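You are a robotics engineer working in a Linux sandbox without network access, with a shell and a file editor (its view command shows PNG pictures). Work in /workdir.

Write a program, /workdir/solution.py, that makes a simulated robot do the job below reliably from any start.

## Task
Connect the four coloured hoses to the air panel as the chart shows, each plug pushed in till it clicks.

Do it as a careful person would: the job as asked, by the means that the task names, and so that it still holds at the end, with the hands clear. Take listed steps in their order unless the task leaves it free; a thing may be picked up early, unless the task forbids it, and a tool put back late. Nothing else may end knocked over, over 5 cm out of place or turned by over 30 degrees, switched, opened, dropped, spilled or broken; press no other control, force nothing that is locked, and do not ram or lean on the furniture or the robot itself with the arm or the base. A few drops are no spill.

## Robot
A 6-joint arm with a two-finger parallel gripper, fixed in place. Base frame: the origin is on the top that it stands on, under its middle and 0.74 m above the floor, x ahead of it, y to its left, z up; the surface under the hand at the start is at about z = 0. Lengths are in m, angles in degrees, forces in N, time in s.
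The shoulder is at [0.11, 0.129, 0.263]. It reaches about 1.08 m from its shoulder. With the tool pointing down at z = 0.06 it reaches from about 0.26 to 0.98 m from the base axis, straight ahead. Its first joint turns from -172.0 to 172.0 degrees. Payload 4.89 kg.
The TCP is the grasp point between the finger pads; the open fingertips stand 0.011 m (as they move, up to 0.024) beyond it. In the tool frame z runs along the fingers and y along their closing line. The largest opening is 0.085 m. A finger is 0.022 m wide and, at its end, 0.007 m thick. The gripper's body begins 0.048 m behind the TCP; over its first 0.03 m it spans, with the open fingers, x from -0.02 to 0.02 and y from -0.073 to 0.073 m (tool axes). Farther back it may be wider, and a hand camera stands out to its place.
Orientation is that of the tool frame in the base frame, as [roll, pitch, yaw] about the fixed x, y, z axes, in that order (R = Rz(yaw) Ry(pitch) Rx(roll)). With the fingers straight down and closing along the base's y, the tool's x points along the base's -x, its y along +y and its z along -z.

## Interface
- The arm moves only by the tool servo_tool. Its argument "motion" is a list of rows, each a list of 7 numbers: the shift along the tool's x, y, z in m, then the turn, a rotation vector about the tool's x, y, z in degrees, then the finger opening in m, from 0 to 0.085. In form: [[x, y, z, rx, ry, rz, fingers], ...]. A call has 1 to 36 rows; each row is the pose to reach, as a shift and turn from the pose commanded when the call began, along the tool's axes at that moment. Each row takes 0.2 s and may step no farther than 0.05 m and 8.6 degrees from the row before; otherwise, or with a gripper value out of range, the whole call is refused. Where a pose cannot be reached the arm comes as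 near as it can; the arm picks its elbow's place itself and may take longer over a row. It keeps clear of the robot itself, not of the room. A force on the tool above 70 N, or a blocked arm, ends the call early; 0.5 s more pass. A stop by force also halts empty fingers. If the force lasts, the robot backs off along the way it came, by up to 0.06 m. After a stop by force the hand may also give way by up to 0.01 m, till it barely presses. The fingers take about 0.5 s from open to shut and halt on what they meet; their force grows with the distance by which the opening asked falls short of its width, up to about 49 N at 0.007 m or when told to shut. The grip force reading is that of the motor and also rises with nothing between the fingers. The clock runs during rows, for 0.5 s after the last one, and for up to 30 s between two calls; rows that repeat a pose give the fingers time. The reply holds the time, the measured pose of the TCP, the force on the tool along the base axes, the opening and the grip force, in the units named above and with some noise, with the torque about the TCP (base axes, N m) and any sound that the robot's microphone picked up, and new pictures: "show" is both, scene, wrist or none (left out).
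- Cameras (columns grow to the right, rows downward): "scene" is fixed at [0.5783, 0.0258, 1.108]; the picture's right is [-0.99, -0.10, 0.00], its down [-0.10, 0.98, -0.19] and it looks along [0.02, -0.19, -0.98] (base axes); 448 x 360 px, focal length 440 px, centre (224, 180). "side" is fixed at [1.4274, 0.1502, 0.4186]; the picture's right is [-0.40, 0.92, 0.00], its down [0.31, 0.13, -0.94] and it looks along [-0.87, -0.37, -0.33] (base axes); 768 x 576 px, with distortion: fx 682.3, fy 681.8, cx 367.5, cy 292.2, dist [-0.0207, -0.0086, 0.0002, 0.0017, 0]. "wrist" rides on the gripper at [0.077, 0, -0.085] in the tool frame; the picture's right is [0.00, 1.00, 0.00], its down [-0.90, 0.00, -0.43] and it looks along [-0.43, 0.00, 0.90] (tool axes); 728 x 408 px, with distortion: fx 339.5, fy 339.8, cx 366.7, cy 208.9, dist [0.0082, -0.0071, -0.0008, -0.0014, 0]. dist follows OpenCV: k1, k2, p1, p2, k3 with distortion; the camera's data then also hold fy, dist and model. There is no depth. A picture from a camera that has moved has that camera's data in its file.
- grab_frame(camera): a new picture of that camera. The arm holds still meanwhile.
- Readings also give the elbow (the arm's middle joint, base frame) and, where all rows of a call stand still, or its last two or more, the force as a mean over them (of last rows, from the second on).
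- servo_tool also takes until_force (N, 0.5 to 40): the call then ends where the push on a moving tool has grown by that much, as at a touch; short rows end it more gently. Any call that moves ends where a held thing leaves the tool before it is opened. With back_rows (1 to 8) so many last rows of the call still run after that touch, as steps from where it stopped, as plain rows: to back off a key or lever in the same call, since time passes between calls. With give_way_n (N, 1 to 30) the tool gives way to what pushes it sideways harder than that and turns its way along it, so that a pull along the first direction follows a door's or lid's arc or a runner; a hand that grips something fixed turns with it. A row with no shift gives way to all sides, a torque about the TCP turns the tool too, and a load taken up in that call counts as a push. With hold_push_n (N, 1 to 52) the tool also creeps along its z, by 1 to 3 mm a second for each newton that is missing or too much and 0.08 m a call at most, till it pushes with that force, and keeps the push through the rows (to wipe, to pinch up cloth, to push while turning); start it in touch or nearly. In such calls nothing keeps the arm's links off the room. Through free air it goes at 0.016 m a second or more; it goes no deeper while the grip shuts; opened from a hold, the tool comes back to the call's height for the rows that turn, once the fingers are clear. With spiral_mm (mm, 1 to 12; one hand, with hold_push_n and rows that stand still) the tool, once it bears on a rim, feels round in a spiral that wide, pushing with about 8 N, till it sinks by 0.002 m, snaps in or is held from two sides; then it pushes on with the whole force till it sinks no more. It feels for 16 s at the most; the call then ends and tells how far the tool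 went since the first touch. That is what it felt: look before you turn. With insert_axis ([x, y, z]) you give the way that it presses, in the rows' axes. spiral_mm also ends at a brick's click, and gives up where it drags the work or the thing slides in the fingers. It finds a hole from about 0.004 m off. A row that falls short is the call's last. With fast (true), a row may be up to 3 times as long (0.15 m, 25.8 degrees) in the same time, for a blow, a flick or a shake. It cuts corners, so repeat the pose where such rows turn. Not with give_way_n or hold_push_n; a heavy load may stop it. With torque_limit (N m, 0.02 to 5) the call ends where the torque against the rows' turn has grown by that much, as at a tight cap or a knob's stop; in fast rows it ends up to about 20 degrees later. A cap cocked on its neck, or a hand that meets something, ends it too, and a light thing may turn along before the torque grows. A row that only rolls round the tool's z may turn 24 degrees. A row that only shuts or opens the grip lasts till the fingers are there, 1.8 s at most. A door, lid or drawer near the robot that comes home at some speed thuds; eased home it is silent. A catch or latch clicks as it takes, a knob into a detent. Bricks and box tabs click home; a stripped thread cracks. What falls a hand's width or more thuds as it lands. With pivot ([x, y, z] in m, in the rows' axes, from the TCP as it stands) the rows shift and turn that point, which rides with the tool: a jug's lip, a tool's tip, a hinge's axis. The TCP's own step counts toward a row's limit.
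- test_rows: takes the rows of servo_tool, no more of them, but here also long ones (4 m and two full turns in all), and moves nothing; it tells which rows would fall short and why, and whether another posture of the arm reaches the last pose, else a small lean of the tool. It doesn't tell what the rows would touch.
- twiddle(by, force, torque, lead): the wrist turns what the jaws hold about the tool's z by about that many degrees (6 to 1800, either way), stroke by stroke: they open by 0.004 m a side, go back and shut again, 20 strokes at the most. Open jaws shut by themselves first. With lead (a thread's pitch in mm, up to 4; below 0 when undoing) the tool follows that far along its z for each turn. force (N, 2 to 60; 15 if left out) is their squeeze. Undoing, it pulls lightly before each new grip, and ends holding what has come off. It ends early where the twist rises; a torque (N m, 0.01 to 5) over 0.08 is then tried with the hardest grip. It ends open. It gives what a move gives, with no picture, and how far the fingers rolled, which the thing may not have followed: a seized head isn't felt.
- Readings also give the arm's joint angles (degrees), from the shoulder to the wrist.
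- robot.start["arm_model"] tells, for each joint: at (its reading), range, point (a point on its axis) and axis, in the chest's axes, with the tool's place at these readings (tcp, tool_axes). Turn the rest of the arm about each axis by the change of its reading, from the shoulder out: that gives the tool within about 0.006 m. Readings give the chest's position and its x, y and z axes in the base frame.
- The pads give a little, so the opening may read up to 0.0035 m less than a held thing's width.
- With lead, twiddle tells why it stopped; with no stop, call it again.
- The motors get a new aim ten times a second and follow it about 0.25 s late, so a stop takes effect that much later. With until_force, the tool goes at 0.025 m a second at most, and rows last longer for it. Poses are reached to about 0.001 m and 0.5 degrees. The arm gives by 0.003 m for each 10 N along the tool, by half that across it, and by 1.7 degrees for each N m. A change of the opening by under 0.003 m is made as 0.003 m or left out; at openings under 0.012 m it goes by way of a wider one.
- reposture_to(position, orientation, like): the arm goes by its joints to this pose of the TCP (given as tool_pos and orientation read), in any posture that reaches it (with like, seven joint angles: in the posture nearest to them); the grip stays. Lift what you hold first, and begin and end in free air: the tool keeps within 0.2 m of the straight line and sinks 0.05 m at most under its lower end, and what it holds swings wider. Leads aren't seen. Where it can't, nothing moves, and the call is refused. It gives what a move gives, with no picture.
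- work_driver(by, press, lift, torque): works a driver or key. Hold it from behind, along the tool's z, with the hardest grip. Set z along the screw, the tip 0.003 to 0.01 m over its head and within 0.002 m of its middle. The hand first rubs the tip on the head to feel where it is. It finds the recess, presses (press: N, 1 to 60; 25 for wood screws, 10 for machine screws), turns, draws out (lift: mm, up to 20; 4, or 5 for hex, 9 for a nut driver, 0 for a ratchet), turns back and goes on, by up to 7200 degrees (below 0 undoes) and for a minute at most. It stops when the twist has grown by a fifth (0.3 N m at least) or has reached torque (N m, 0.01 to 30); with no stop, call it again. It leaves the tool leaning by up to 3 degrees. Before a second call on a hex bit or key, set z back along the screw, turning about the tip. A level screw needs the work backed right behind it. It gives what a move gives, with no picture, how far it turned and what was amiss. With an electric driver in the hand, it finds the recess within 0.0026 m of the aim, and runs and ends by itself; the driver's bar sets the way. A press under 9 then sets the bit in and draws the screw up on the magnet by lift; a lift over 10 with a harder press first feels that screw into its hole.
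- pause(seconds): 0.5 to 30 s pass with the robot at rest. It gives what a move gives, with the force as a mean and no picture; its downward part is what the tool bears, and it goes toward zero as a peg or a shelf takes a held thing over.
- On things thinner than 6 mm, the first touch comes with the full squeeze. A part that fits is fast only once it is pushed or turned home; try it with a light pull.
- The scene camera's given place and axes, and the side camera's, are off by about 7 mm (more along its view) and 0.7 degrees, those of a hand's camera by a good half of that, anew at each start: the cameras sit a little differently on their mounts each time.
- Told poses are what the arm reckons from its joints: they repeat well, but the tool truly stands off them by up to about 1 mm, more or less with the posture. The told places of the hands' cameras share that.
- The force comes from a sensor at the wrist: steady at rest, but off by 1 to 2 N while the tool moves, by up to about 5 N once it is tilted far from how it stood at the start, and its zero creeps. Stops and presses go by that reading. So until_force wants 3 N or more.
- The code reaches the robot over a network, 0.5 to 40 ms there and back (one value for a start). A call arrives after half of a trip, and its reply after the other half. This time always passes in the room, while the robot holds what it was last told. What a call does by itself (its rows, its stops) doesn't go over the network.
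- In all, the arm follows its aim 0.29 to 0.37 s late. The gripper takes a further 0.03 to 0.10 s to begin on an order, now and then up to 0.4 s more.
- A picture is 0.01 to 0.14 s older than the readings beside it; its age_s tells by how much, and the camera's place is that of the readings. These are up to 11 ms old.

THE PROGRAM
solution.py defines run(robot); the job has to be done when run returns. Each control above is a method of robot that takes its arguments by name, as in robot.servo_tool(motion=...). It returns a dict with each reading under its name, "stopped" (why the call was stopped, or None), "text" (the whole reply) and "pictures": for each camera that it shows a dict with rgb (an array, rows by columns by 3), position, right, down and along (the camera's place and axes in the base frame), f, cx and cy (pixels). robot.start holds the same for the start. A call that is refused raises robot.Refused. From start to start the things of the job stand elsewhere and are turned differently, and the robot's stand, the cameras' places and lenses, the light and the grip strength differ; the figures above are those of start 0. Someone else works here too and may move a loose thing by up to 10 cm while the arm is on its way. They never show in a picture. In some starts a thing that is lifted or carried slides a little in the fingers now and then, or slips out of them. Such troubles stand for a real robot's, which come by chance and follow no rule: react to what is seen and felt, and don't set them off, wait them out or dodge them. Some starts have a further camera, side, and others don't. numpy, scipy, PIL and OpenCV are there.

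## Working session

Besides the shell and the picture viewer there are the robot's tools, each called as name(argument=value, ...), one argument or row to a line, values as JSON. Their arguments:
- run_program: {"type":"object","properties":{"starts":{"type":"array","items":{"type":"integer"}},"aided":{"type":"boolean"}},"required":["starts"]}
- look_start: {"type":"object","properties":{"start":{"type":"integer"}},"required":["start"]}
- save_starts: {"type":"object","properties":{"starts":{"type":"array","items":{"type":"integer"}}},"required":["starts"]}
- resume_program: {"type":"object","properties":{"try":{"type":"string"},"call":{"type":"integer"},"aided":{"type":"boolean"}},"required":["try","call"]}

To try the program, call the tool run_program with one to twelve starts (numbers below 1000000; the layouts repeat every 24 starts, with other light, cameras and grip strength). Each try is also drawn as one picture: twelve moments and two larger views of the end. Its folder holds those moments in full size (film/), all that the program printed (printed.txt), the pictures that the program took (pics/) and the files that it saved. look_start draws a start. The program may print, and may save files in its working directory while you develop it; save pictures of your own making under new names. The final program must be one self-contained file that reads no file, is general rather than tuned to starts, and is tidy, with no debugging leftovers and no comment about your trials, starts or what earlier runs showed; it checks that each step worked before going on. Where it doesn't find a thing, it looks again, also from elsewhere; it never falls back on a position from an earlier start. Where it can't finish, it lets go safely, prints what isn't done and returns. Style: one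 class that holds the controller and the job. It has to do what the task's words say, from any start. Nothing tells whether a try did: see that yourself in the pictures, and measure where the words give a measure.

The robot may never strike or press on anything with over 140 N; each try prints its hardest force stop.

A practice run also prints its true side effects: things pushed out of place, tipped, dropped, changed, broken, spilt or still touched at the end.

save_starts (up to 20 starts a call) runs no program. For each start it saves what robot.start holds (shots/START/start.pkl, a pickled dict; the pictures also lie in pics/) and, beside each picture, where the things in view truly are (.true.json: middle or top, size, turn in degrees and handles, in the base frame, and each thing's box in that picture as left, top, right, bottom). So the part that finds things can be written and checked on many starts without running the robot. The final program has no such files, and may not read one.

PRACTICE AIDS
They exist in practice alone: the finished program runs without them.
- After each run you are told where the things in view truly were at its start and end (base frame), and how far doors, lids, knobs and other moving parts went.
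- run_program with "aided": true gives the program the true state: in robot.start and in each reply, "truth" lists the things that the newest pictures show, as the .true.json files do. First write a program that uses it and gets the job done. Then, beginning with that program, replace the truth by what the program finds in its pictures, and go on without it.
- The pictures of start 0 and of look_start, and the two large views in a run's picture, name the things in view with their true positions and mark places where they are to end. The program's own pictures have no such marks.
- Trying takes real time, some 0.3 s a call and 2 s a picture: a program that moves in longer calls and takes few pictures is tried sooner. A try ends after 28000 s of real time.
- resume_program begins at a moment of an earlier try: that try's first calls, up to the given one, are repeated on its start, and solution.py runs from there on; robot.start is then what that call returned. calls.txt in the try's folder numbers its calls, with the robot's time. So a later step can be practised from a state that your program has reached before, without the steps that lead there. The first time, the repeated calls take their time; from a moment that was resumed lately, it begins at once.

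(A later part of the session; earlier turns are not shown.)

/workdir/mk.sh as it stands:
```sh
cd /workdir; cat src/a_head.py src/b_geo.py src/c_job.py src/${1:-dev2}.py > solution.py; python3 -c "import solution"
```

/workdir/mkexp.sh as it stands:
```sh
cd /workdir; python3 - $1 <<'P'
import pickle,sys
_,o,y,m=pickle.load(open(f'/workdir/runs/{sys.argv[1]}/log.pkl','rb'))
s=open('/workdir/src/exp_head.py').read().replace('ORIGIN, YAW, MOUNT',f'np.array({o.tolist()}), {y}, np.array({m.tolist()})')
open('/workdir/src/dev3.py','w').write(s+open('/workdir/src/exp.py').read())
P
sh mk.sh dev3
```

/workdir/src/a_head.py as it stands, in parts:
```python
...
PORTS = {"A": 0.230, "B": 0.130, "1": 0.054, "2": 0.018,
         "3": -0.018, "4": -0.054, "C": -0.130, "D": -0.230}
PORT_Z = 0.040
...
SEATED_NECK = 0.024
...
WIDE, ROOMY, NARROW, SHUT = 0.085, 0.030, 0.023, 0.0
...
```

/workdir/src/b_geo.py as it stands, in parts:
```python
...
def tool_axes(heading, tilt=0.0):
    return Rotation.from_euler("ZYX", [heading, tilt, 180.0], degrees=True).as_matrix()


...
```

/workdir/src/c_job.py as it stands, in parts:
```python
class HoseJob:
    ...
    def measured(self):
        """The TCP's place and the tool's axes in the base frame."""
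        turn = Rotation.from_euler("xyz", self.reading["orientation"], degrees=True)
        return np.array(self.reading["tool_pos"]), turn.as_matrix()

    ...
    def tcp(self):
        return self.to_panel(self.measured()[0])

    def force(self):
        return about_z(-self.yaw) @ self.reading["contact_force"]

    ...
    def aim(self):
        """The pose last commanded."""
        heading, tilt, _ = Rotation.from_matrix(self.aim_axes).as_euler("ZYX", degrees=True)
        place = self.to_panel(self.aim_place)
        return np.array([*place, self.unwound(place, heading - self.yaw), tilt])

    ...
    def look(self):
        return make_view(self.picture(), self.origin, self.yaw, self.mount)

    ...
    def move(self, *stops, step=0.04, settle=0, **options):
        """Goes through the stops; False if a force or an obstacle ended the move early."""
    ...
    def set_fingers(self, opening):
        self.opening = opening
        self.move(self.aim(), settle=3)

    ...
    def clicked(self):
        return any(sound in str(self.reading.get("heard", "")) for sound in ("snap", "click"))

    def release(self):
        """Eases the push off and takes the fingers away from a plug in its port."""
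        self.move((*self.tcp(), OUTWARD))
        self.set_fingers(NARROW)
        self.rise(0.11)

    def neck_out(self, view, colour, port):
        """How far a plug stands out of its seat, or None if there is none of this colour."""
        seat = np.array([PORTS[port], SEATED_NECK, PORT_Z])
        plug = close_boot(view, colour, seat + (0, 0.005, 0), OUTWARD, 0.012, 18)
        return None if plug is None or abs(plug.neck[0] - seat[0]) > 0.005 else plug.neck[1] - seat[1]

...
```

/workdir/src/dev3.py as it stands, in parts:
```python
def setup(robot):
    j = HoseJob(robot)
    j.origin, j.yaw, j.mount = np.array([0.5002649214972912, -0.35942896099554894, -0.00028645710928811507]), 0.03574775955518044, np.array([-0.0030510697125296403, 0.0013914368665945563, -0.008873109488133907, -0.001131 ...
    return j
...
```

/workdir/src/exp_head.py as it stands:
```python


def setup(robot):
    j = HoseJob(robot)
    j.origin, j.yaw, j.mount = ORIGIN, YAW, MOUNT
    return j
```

```bash
cd /workdir; cat > src/exp.py <<'E'
def run(robot):
    j = setup(robot); j.opening = NARROW; out = open('trace.txt', 'w')
    def say(t): print(t, np.round(j.aim()*[1000,1000,1000,1,1],1), np.round(j.tcp()*1000,1), np.round(j.force(),1), j.reading['moment'], j.reading['orientation'][1:], j.reading['width'], j.reading.get('heard'), file=out); out.flush()
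    for port, probe in (('C', True), ('3', False)):
        u = PORTS[port]
        j.move((u, 0.02, 0.11, 90), settle=2)
        o = j.neck_out(j.look(), 'red', port); print(o, file=out)
        lever = SEATED_NECK + o + 0.012 + 0.004
        def pose(tilt, depth=0): return np.r_[np.array([u, -0.004 - depth, PORT_Z]) + tool_axes(90, tilt) @ (lever, 0, -0.019), 90, tilt]
        j.move(pose(3) + (0, 0, 0.03, 0, 0), pose(3), step=0.01); j.set_fingers(SHUT); say('shut')
        if probe:
            for t in (4.5, 3, 1.5, 0, -1.5, -3, -4.5, -2):
                j.move(pose(t), settle=2); say('tilt')
        j.move(pose(0), settle=2); say('level')
        fix = np.zeros(5)
        for d in np.arange(0.003, 0.024, 0.002):
            j.move(pose(0, d) + fix, step=0.002); say('push')
            if j.clicked() or j.force()[1] > 55: break
            h, t, _ = Rotation.from_matrix(j.measured()[1]).as_euler('ZYX', degrees=True)
            fix += (pose(0, d) - np.r_[j.tcp(), h - j.yaw, t]) * (0.8, 0, 0.8, 0.8, 0.8)
        j.release(); print(j.neck_out(j.look(), 'red', port), file=out)
E
sh mkexp.sh 009_start15
```

```text
(no output)
```

resume_program(
  try="009_start15",
  call=160,
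)

```text
start 15: the program ran to its end; ended at 326 s after 41 calls; force stops 0; side effects: none; picture: runs/012_start15/film.png
truly, at the start (base frame, m): blue air hose middle [0.372, -0.156, 0.004]; blue hose plug middle [0.539, -0.122, 0.007], turned -8.0 degrees; blue hose plug middle [0.201, -0.156, 0.007], turned 19.0 degrees; yellow air hose middle [0.765, -0.155, 0.004]; yellow hose plug middle [0.918, -0.08, 0.007], turned 10.0 degrees; yellow hose plug middle [0.599, -0.195, 0.007], turned 34.0 degrees; red air hose middle [0.748, -0.256, 0.004]; red hose plug middle [0.917, -0.235, 0.007], turned -11.0 degrees; red hose plug middle [0.578, -0.241, 0.007], turned 13.0 degrees; green air hose middle [0.176, -0.269, 0.004]; green hose plug middle [0.343, -0.238, 0.007], turned -8.0 degrees; green hose plug middle [0.005, -0.266, 0.007], turned 9.0 degrees; hose chart middle [0.553, -0.591, 0.133], turned 179.0 degrees
truly, at the end (base frame, m): blue air hose middle [0.372, -0.156, 0.004]; blue hose plug middle [0.539, -0.122, 0.007], turned -16.0 degrees; blue hose plug middle [0.201, -0.156, 0.007], turned 26.0 degrees; yellow air hose middle [0.765, -0.155, 0.004]; yellow hose plug middle [0.918, -0.08, 0.007], turned 5.0 degrees; yellow hose plug middle [0.599, -0.195, 0.007], turned 44.0 degrees; red air hose middle [0.427, -0.26, 0.023]; red hose plug middle [0.482, -0.349, 0.04], turned 38.0 degrees; red hose plug middle [0.37, -0.349, 0.04], turned -39.0 degrees; green air hose middle [0.358, -0.264, 0.021]; green hose plug middle [0.27, -0.349, 0.04], turned -100.0 degrees; green hose plug middle [0.446, -0.348, 0.04], turned 62.0 degrees; hose chart middle [0.553, -0.591, 0.133], turned 179.0 degrees
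```

```bash
cd /workdir; cat $(ls -d runs/*/ | tail -1)trace.txt
```

```text
0.004417773586991875
shut [-130.4   41.5   56.9   89.9    2.8] [-130.8   41.6   57. ] [-1.7  0.6  0.4] [-0.12, -0.05, -0.03] [2.7, 89.8] 0.0115 None
tilt [-130.    41.9   55.6   90.1    4.4] [-129.9   42.3   55.9] [-1.7  1.9  0.7] [-0.06, 0.02, -0.06] [4.2, 90.3] 0.0115 None
tilt [-130.    41.4   56.6   90.     3. ] [-130.2   41.9   57. ] [-0.8  4.3  0.1] [-0.23, -0.03, -0.02] [2.7, 90.2] 0.0115 None
tilt [-130.    40.9   57.8   90.     1.5] [-130.2   41.4   58.1] [-0.7  3.   0. ] [0.01, -0.03, -0.01] [1.5, 90.2] 0.0115 None
tilt [-130.    40.4   59.    90.     0. ] [-130.    40.8   58.9] [-1.7  3.6  0.5] [-0.02, -0.07, -0.05] [-0.2, 90.2] 0.0115 None
tilt [-130.    39.9   60.2   90.    -1.5] [-130.1   40.3   59.7] [-0.5  3.7 -0.6] [-0.11, -0.08, 0.0] [-1.8, 90.2] 0.0115 None
tilt [-130.    39.4   61.3   90.    -3. ] [-130.3   40.3   60.6] [-0.3  3.6 -3.1] [-0.06, 0.01, 0.0] [-3.1, 90.2] 0.0115 None
tilt [-130.    38.8   62.4   90.    -4.5] [-130.1   39.6   61.6] [-0.7  4.2 -2.1] [-0.1, -0.01, -0.03] [-4.8, 90.2] 0.0115 None
tilt [-130.    39.7   60.5   90.    -2. ] [-130.2   40.4   61. ] [0.5 5.4 0.4] [0.06, 0.04, 0.01] [-2.5, 90.3] 0.0115 None
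level [-130.    40.4   59.    90.     0. ] [-130.3   41.2   59.5] [0.  5.3 0. ] [0.08, -0.01, 0.0] [-0.5, 90.3] 0.0115 None
push [-130.    37.4   59.    90.     0. ] [-129.9   41.1   59.5] [-1.2 13.6  2.9] [0.11, 0.04, -0.07] [-0.7, 90.2] 0.0115 None
push [-130.    35.4   58.6   89.9    0.6] [-130.2   41.1   59.3] [-0.2 19.2  3.5] [0.18, -0.02, -0.01] [-0.6, 90.3] 0.0115 None
push [-129.9   33.4   58.4   89.7    1. ] [-129.8   41.    58.2] [-1.2 25.1  3.1] [0.23, -0.03, -0.03] [-0.3, 89.9] 0.0115 None
push [-130.    31.4   59.    89.8    1.3] [-129.9   40.6   57.7] [-1.5 29.8  2.7] [0.29, -0.03, -0.04] [-0.4, 89.9] 0.0115 None
push [-130.    29.4   60.1   89.9    1.6] [-130.    40.4   57.7] [-0.7 34.1  0.1] [0.47, -0.05, -0.02] [-0.5, 90.1] 0.0115 None
push [-130.    27.4   61.1   89.8    2. ] [-130.1   36.6   58.2] [ 0.  28.4 -3.5] [0.45, 0.04, -0.01] [0.1, 90.2] 0.0115 None
push [-129.9   25.4   61.8   89.7    1.9] [-130.    34.5   58.2] [ 0.6 27.5 -4. ] [0.33, -0.05, 0.04] [0.1, 90.0] 0.0115 snap
-3.213188658770724e-05
0.00598227686204969
shut [-17.9  42.7  56.9  90.    2.8] [-17.7  42.4  57.2] [0.2 0.9 0.7] [-0.1, 0.0, 0.0] [2.7, 90.0] 0.0115 None
level [-17.9  41.9  59.   90.    0. ] [-17.6  41.8  59.1] [ 0.2  0.1 -1.4] [-0.12, -0.04, 0.02] [0.0, 90.0] 0.0115 None
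push [-18.  39.  59.  90.   0.] [-17.6  41.7  59.2] [-0.4  6.5  0.8] [-0.08, -0.03, -0.02] [-0.2, 90.0] 0.0115 None
push [-18.3  37.   58.9  90.    0.2] [-17.7  41.6  59. ] [-0.3 11.9  1.9] [-0.01, -0.04, -0.01] [-0.5, 90.0] 0.0115 None
push [-18.5  35.   58.9  90.1   0.6] [-18.   41.5  58. ] [ 1.1 19.   0.1] [0.22, -0.01, 0.02] [-0.5, 90.2] 0.0109 None
push [-18.5  33.   59.7  89.9   1. ] [-18.2  41.5  57.8] [ 1.1 22.1 -1.1] [0.26, -0.06, 0.03] [-0.5, 90.4] 0.0109 None
push [-18.3  31.   60.6  89.6   1.4] [-18.5  41.3  57.6] [ 2.1 26.9 -2.3] [0.41, -0.03, 0.11] [-0.3, 90.3] 0.0115 None
push [-17.8  29.   61.8  89.4   1.6] [-18.   40.6  58.2] [ 1.1 31.8 -1.9] [0.47, 0.01, 0.04] [-0.4, 90.0] 0.0115 None
push [-17.8  27.   62.4  89.5   1.9] [-17.9  38.   59.6] [ 0.7 30.1 -3.2] [0.46, 0.0, 0.0] [-0.5, 90.0] 0.0115 None
push [-17.9  25.   62.   89.5   2.3] [-18.2  34.6  59. ] [ 1.9 28.4 -1.1] [0.4, -0.05, 0.02] [0.3, 90.2] 0.0115 snap
-5.345269235797895e-05
```

```bash
cd /workdir; ls; ls src runs; cat mk.sh mkexp.sh; wc -l src/*; cat src/a_head.py src/b_geo.py
```

```text
ba0.pkl
ba0.py
base.py
coarse.pkl
coarse.py
coarseT.pkl
geo.py
mk.sh
mkexp.sh
mm.py
mont.py
panm.py
pics
plugm.py
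pushes.py
runs
shots
solution.py
src
start0
t3.py
v
runs:
003_start0
004_start0
006_start0
007_start0
008_start0
008_start1011
008_start2
008_start8
009_start0
009_start15
010_start15
011_start15
012_start15

src:
a_head.py
b_geo.py
c_job.py
dev1.py
dev2.py
dev3.py
exp.py
exp_head.py
cd /workdir; cat src/a_head.py src/b_geo.py src/c_job.py src/${1:-dev2}.py > solution.py; python3 -c "import solution"
cd /workdir; python3 - $1 <<'P'
import pickle,sys
_,o,y,m=pickle.load(open(f'/workdir/runs/{sys.argv[1]}/log.pkl','rb'))
s=open('/workdir/src/exp_head.py').read().replace('ORIGIN, YAW, MOUNT',f'np.array({o.tolist()}), {y}, np.array({m.tolist()})')
open('/workdir/src/dev3.py','w').write(s+open('/workdir/src/exp.py').read())
P
sh mk.sh dev3
   63 src/a_head.py
  309 src/b_geo.py
  452 src/c_job.py
   25 src/dev1.py
   57 src/dev2.py
   27 src/dev3.py
   21 src/exp.py
    6 src/exp_head.py
  960 total
"""Connects four coloured hoses to an air panel as the chart behind it shows.

The job is worked out in the panel's frame: its origin lies on the bench, midway between the
ports and in the plane of their faces; u runs along the panel, v out of the ports and z up.
A pose is (u, v, z, heading, tilt) of the TCP. The heading is the bearing of the tool's x axis,
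on which side the hand camera sits; a tilt swings the fingers away from that side.
Lengths are in m, angles in degrees and forces in N.
"""
from types import SimpleNamespace

import cv2
import numpy as np
from scipy import ndimage, optimize
from scipy.sparse import csgraph
from scipy.spatial.distance import cdist
from scipy.spatial.transform import Rotation

# The panel. Its ports are listed from left to right, as on the chart.
PORTS = {"A": 0.230, "B": 0.130, "1": 0.054, "2": 0.018,
         "3": -0.018, "4": -0.054, "C": -0.130, "D": -0.230}
PORT_Z = 0.040
OUTWARD = 90.0
NUT = (0.036, -0.059, 0.113)
GLAND = (0.248, -0.036, 0.040)
CHART_FOOT = (0.0, -0.13, 0.0)
CHART_SLOPE = (0.0, -0.51, 0.86)
# Patches of the panel and the chart as seen from above: |u| from, to, v from, to, brightness.
PANEL_LOOK = [(0, .33, -.112, -.012, 140), (0, .15, -.2, -.135, 230), (0, .076, -.084, -.014, 150),
              (.117, .243, -.059, -.014, 35), (.143, .217, -.055, -.018, 150),
              (.12, .14, -.034, -.016, 170), (.22, .24, -.034, -.016, 170),
              (.017, .055, -.085, -.045, 25)]

# The panel's solid parts, and the foot of the chart: |u| from, to, v from, to, top.
PANEL_PARTS = [(0, .33, -.112, -.012, .004), (0, .076, -.084, -.014, .057),
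               (.117, .243, -.059, -.014, .062), (.243, .285, -.043, -.028, .048),
               (.007, .065, -.084, -.036, .077), (.019, .053, -.074, -.044, .116),
               (0, .33, -.15, -.14, .10)]
PANEL_PARTS += [(u - .008, u + .008, -.014, 0, .047) for u in PORTS.values() if u > 0]

# The hoses. A plug's neck is where its coloured boot meets its metal body.
HUES = {"red": 3.0, "yellow": 48.0, "green": 130.0, "blue": 222.0}
PLUG_Z = 0.007
BOOT_RADIUS = 0.0058
NECK_TO_TIP = 0.037
SEATED_NECK = 0.024
HOSE_REACH = 0.35
# Offsets (sideways, up) that are tried in turn when a plug's tip misses its hole.
SEARCH = 0.0028 * np.array([(0, 0), (0, 1), (0, -1), (0, 2), (0, -2), (1, 0), (-1, 0)])

# The arm and the hand.
BASE_AXIS = np.array([0.06, 0.0])
ARM_OFFSET = 0.1336
WRIST_LIMIT = 171.0
BENCH_MIDDLE = np.array([0.5, 0.0])
HIGH = 0.42
FINGERTIP = 0.024
GRIP_TO_NECK = 0.009
WIDE, ROOMY, NARROW, SHUT = 0.085, 0.030, 0.023, 0.0
# The hand's outline: height over the fingertips, extent beyond the pads, along -x and along +x.
HAND = np.array([(0, .007, .011, .011), (.007, .007, .011, .011), (.008, .014, .011, .011),
                 (.035, .014, .011, .011), (.040, .014, .014, .014), (.044, .033, .014, .014),
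                 (.050, .033, .014, .014), (.060, .038, .019, .019), (.100, .056, .020, .020),
                 (.105, .056, .054, .100)])


def wrap(angle):
    """The same angle between -180 and 180 degrees."""
    return (angle + 180.0) % 360.0 - 180.0


def unit(heading):
    return np.array([np.cos(np.radians(heading)), np.sin(np.radians(heading))])


def bearing(vector):
    return np.degrees(np.arctan2(vector[1], vector[0]))


def about_z(angle):
    return Rotation.from_euler("z", angle, degrees=True).as_matrix()


def tool_axes(heading, tilt=0.0):
    return Rotation.from_euler("ZYX", [heading, tilt, 180.0], degrees=True).as_matrix()


def wrist_heading(xy):
    """The heading, in the base frame, at which the wrist is in the middle of its range."""
    arm = np.asarray(xy) - BASE_AXIS
    return 180.0 + bearing(arm) - np.degrees(np.arcsin(min(1.0, ARM_OFFSET / np.hypot(*arm))))


def plane(origin, first, second, along_first, along_second):
    """A grid of points; its columns run along the first axis and its rows along the second."""
    a, b = np.meshgrid(along_first, along_second)
    return np.asarray(origin) + a[..., None] * np.asarray(first) + b[..., None] * np.asarray(second)


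def level_plane(place, z, heading, along, across):
    return plane([*place[:2], z], [*unit(heading), 0], [*unit(heading + 90), 0], along, across)


def make_view(picture, origin=(0, 0, 0), yaw=0.0, mount=np.zeros(6)):
    """A picture with its camera placed in a frame, after correcting how the camera is mounted."""
    left, _, right = np.linalg.svd(np.transpose([picture[k] for k in ("right", "down", "along")]))
    axes = left @ right
    back = about_z(-yaw)
    return SimpleNamespace(
        rgb=picture["rgb"], place=back @ (picture["position"] + axes @ mount[:3] - origin),
        axes=back @ axes @ Rotation.from_rotvec(mount[3:]).as_matrix(),
        focal=np.array([picture["f"], picture.get("fy", picture["f"])]),
        centre=np.array([picture["cx"], picture["cy"]]), lens=picture.get("dist", [0.0] * 5))


def project(view, points):
    """Pixels of points; what lies far outside the field of view gets the pixel (-999, -999)."""
    local = (np.asarray(points) - view.place) @ view.axes
    x, y = np.moveaxis(local[..., :2] / np.maximum(local[..., 2:], 1e-6), -1, 0)
    k1, k2, p1, p2, k3 = view.lens
    r = x * x + y * y
    gain = 1 + r * (k1 + r * (k2 + r * k3))
    bent = np.stack([x * gain + 2 * p1 * x * y + p2 * (r + 2 * x * x),
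                     y * gain + 2 * p2 * x * y + p1 * (r + 2 * y * y)], -1)
    return np.where(r[..., None] < 2.0, bent * view.focal + view.centre, -999.0)


def resample(view, image, points, border=cv2.BORDER_CONSTANT):
    """What an image of this view shows at a grid of points."""
    return cv2.remap(image, project(view, points).astype(np.float32), None, cv2.INTER_LINEAR,
                     borderMode=border)


def blur(image, sigma):
    return cv2.GaussianBlur(np.asarray(image, np.float32), (0, 0), sigma)


def colour_maps(rgb):
    """For each hose colour, how surely each pixel has it; the grey bench gives the white point."""
    image = blur(rgb, 0.6)
    sample = image[::4, ::4].reshape(-1, 3)
    bright, dark = sample.max(1), sample.min(1)
    grey = sample[(dark > 35) & (bright < 200) & (dark > 0.65 * bright)]
    if len(grey) > 100:
        image = image / np.median(grey / grey.mean(1, keepdims=True), 0)
    hue, saturation, value = cv2.split(cv2.cvtColor(image.astype(np.float32), cv2.COLOR_RGB2HSV))
    chroma = saturation * value * np.clip(saturation / 0.2 - 1, 0, 1)
    maps = {}
    for colour, own in HUES.items():
        strength = chroma * np.clip((26 - np.abs(wrap(hue - own))) / 8, 0, 1)
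        peak = cv2.dilate(strength, np.ones((7, 7), np.uint8))
        maps[colour] = np.minimum(strength / np.maximum(0.8 * peak, 36), 1)
    return maps


def best_matches(maps, templates, turns, pitch, corner):
    """Slides templates over square maps at several turns: (score, offset, turn), best first."""
    middle = (len(maps[0]) - 1) / 2
    found = []
    for turn in turns:
        warp = cv2.getRotationMatrix2D((middle, middle), float(turn), 1)
        score = sum(cv2.matchTemplate(cv2.warpAffine(image, warp, image.shape), template,
                                      cv2.TM_CCORR) for image, template in zip(maps, templates))
        _, best, _, at = cv2.minMaxLoc(score)
        found.append((best, about_z(turn)[:2, :2] @ ((np.array(at) - middle) * pitch - corner), turn))
    return sorted(found, key=lambda match: -match[0])


def guess_panel(view):
    """Likely places and yaws of the panel, by its outline, blue collars and brass nuts."""
    pitch = 0.005
    span = np.arange(-170, 171) * pitch
    u, v = np.meshgrid(np.arange(-0.38, 0.381, pitch), np.arange(-0.15, 0.04, pitch))

    def from_above(image, z):
        return resample(view, image, level_plane(BENCH_MIDDLE, z, 0, span, span), cv2.BORDER_REPLICATE)

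    def contrast(image):
        return np.tanh(4 * (blur(np.log(image + 12), 0.9) - blur(np.log(image + 12), 5)))

    def spots(image):
        return np.tanh(12 * np.maximum(blur(image, 1) - blur(image, 2.5), 0))

    def marks(along, out):
        dots = sum(np.exp(-((u - at) ** 2 + (v - out) ** 2) / (2 * 0.003 ** 2)) for at in along)
        return (dots / dots.sum()).astype(np.float32)

    outline = np.full(u.shape, 80.0)
    for u0, u1, v0, v1, brightness in PANEL_LOOK:
        outline[(abs(u) >= u0) & (abs(u) <= u1) & (v >= v0) & (v <= v1)] = brightness
    outline = contrast(outline) - contrast(outline).mean()
    blueness = np.log(view.rgb.astype(np.float32) + 20) @ np.float32([-0.5, -0.5, 1])
    maps = [contrast(from_above(view.rgb.mean(2, dtype=np.float32), PORT_Z)),
            spots(from_above(blueness, PORT_Z)), spots(from_above(-blueness, NUT[2]))]
    templates = [outline / (outline ** 2).sum(), 0.4 * marks(PORTS.values(), -0.003),
                 0.3 * marks((-NUT[0], NUT[0]), NUT[1])]
    guesses = []
    for score, offset, yaw in best_matches(maps, templates, np.arange(-180, 180, 2), pitch,
                                           [u[0, 0], v[0, 0]]):
        place = BENCH_MIDDLE + offset
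        if score > 0.65 and all(np.hypot(*(place - other)) > 0.06 or abs(wrap(yaw - turn)) > 12
                                for other, turn in guesses):
            guesses.append((place, float(yaw)))
    return guesses[:3]


def match_collars(view):
    """Offset and turn of the row of blue port collars from where it is expected, or None."""
    pitch = 0.0015
    span = np.arange(-200, 201) * pitch
    blue = blur(resample(view, colour_maps(view.rgb)["blue"],
                         level_plane((0, 0), PORT_Z, 0, span, span)), 2)
    spots = blue - np.maximum(np.roll(blue, 11, 1), np.roll(blue, -11, 1))
    row = np.zeros((1, 321), np.float32)
    row[0, [160 + round(u / pitch) for u in PORTS.values()]] = 1 / len(PORTS)
    spots[abs(span) > 0.09] = 0
    score, offset, turn = best_matches([np.clip(spots, 0, 0.3) / 0.3], [row],
                                       np.arange(-12, 12.1, 0.4), pitch, [-160 * pitch, 0])[0]
    return (offset, turn) if score > 0.7 else None


def find_hole(view, blue, u, reach):
    """The middle of a port's hole, in the plane of the ports' faces, or None."""
    pitch = 0.0002
    ring = np.arange(-29, 30) * pitch
    radius = np.hypot(*np.meshgrid(ring, ring))
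    inside = (radius < 0.0058).astype(np.float32)
    span = np.arange(-29 - round(reach / pitch), 30 + round(reach / pitch)) * pitch
    points = plane((u, 0, PORT_Z), (1, 0, 0), (0, 0, 1), span, span)
    scores = []
    for image, hole in ((blue, 0.0034), (view.rgb[..., 2].astype(np.float32), 0.0029)):
        patch = resample(view, image, points)
        template = blur(radius > hole, 3)
        template = (template - (template * inside).sum() / inside.sum()) * inside
        count = inside.sum()
        spread = (cv2.matchTemplate(patch ** 2, inside, cv2.TM_CCORR)
                  - cv2.matchTemplate(patch, inside, cv2.TM_CCORR) ** 2 / count)
        floor = count * (0.08 * image.max()) ** 2 + 1e-6
        scores.append(cv2.matchTemplate(patch, template, cv2.TM_CCORR)
                      / np.sqrt(np.maximum(spread, floor) * (template ** 2).sum()))
    _, best, _, (column, row) = cv2.minMaxLoc(scores[0] + scores[1])
    on_edge = min(column, row) == 0 or max(column, row) == len(scores[0]) - 1
    if best < 1.35 or on_edge:
        return None
    return points[row + 29, column + 29]


def read_chart(view):
    """The two ports of each colour, from the order of the ends of the chart's arcs, or None."""
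    across = np.arange(0.40, -0.40, -0.002)
    points = plane(CHART_FOOT, (1, 0, 0), CHART_SLOPE, across, np.arange(0.02, 0.32, 0.002))
    maps = {colour: resample(view, image, points) > 0.6
            for colour, image in colour_maps(view.rgb).items()}
    brightness = resample(view, blur(view.rgb.min(2), 1), points)
    paper = ndimage.binary_opening(brightness > 0.7 * np.percentile(brightness, 90), np.ones((5, 5)))
    paper = ndimage.binary_closing(paper, np.ones((11, 11)))
    labels, count = ndimage.label(paper)
    if count == 0:
        return None
    paper = ndimage.binary_fill_holes(labels == 1 + np.bincount(labels[paper] - 1).argmax())
    bands, _ = ndimage.label((sum(maps.values()) * paper).sum(1) >= 4)
    tall = [band for band in range(1, bands.max() + 1) if (bands == band).sum() >= 20]
    ends = []
    for colour, image in maps.items():
        columns = np.flatnonzero((image & paper)[bands == tall[0]].sum(0) >= 4) if tall else []
        if len(columns) < 4:
            return None
        ends += [(columns[0] + 2, colour), (columns[-1] - 2, colour)]
    ends.sort()
    if np.diff([column for column, _ in ends]).min() < 8:
        return None
    return {colour: [port for port, (_, end) in zip(PORTS, ends) if end == colour] for colour in maps}


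def boot_template(pitch, heading):
    """Scores 1 on a plug's boot whose neck is in the middle and whose hose leaves at the heading."""
    span = np.arange(-round(0.022 / pitch), round(0.022 / pitch) + 1) * pitch
    x, y = np.moveaxis(np.stack(np.meshgrid(span, span), -1) @ about_z(heading)[:2, :2], -1, 0)

    def patch(x0, x1, y0, y1):
        inside = np.minimum(np.minimum(x - x0, x1 - x), np.minimum(abs(y) - y0, y1 - abs(y)))
        cover = np.clip(inside / pitch + 0.5, 0, 1)
        return cover / cover.sum()

    return (0.3 * patch(0, 0.010, -1, 0.003) + 0.4 * patch(0, 0.009, 0.003, 0.0056)
            + 0.3 * patch(0.010, 0.020, -1, 0.0028) - 0.3 * patch(-0.005, 0, -1, 0.006)
            - 1.2 * patch(-0.018, -0.004, -1, 0.012) - 0.4 * patch(-0.004, 0.010, 0.0065, 0.011)
            - 0.3 * patch(0.013, 0.020, 0.0036, 0.0065)).astype(np.float32)


def find_boots(image, points, headings, least):
    """The boots in a colour map of a level grid of points, best first."""
    pitch = np.linalg.norm(points[0, 1] - points[0, 0])
    turn = bearing(points[0, 1] - points[0, 0])
    scores = np.array([cv2.filter2D(image, -1, boot_template(pitch, heading - turn))
                       for heading in headings])
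    best = scores.max(0)
    peaks = np.argwhere((best > least) & (best == ndimage.maximum_filter(best, int(0.03 / pitch))))
    boots = [SimpleNamespace(neck=points[row, column].copy(), score=best[row, column],
                             heading=headings[scores[:, row, column].argmax()])
             for row, column in peaks]
    return sorted(boots, key=lambda boot: -boot.score)


def hose_maps(view):
    """Colour maps without the panel's own coloured parts."""
    keep = np.ones(view.rgb.shape[:2], np.float32)
    parts = [((u, -0.003, PORT_Z), 0.0105) for u in PORTS.values()]
    parts += [((side * u, v, z), 0.016) for side in (-1, 1) for u, v, z in (NUT, GLAND)]
    for centre, radius in parts:
        depth = (centre - view.place) @ view.axes[:, 2]
        if depth > 0.02:
            cv2.circle(keep, tuple(int(round(c)) for c in project(view, centre)),
                       int(radius * view.focal[0] / depth + 1.5), 0, -1)
    return {colour: image * keep for colour, image in colour_maps(view.rgb).items()}


def close_boot(view, colour, near, heading, reach, leeway=45):
    """The boot nearest to where one is expected, measured in a picture from close by, or None."""
    pitch = 0.0004
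    span = np.arange(-round((reach + 0.022) / pitch), round((reach + 0.022) / pitch) + 1) * pitch
    points = level_plane(near, near[2], heading, span, span)
    image = resample(view, colour_maps(view.rgb)[colour], points)
    boots = find_boots(image, points, heading + np.arange(-leeway, leeway + 1, 3.0), 0.68)
    boots = [boot for boot in boots if np.abs(boot.neck - near).max() <= reach]
    if not boots:
        return None
    boot = min(boots, key=lambda boot: np.linalg.norm(boot.neck - near))
    sight = view.place - boot.neck
    boot.neck[:2] += unit(boot.heading) * BOOT_RADIUS * (sight[:2] @ unit(boot.heading)) / sight[2]
    return boot


def map_bench(views):
    """For each colour: the points where it lies on the bench, and the plugs among them."""
    points = level_plane((0, 0), PLUG_Z, 0, np.arange(-0.62, 0.62, 0.0015), np.arange(-0.13, 0.48, 0.0015))
    nearest = np.full(points.shape[:2], np.inf)
    maps = {colour: np.zeros(points.shape[:2], np.float32) for colour in HUES}
    for view in views:
        across, down = np.moveaxis(project(view, points) - view.centre, -1, 0)
        unhidden = down < 25 + 0.45 * np.maximum(abs(across) - 85, 0)
        shown = unhidden & (abs(across) < view.centre[0] - 12) & (abs(down) < view.centre[1] - 14)
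        distance = np.where(shown, np.linalg.norm(points - view.place, axis=-1), np.inf)
        for colour, image in hose_maps(view).items():
            maps[colour] = np.where(distance < nearest, resample(view, image, points), maps[colour])
        nearest = np.minimum(nearest, distance)
    return {colour: SimpleNamespace(points=points[::2, ::2][image[::2, ::2] > 0.7][:, :2], image=image,
                                    plugs=find_boots(image, points, np.arange(0, 360, 10.0), 0.55)[:3])
            for colour, image in maps.items()}


def box_points(u0, u1, v0, v1, top):
    """Points (u, v, top) over a box."""
    spans = [np.linspace(a, b, int(abs(b - a) / 0.004) + 2) for a, b in ((u0, u1), (v0, v1))]
    return plane((0, 0, top), (1, 0, 0), (0, 1, 0), *spans).reshape(-1, 3)


def plug_points(neck, heading):
    """Points (u, v, top) over a plug's metal parts."""
    local = np.vstack([box_points(-0.024, 0, -0.006, 0.006, 0.007),
                       box_points(-NECK_TO_TIP, -0.024, -0.002, 0.002, 0.002)])
    return local @ about_z(heading).T + neck


def clearance(place, heading, opening, obstacles):
    """How near the hand comes to any of the points (u, v, top) with its fingertips on the bench."""
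    x, y = ((obstacles[:, :2] - place[:2]) @ about_z(heading)[:2, :2]).T
    side, front, back = (np.interp(obstacles[:, 2], HAND[:, 0], HAND[:, k]) for k in (1, 2, 3))
    return np.max([abs(y) - opening / 2 - side, -x - front, x - back], 0).min(initial=1.0)


PANEL_POINTS = np.vstack([box_points(side * u0, side * u1, v0, v1, top)
                          for u0, u1, v0, v1, top in PANEL_PARTS for side in (-1, 1)])
```

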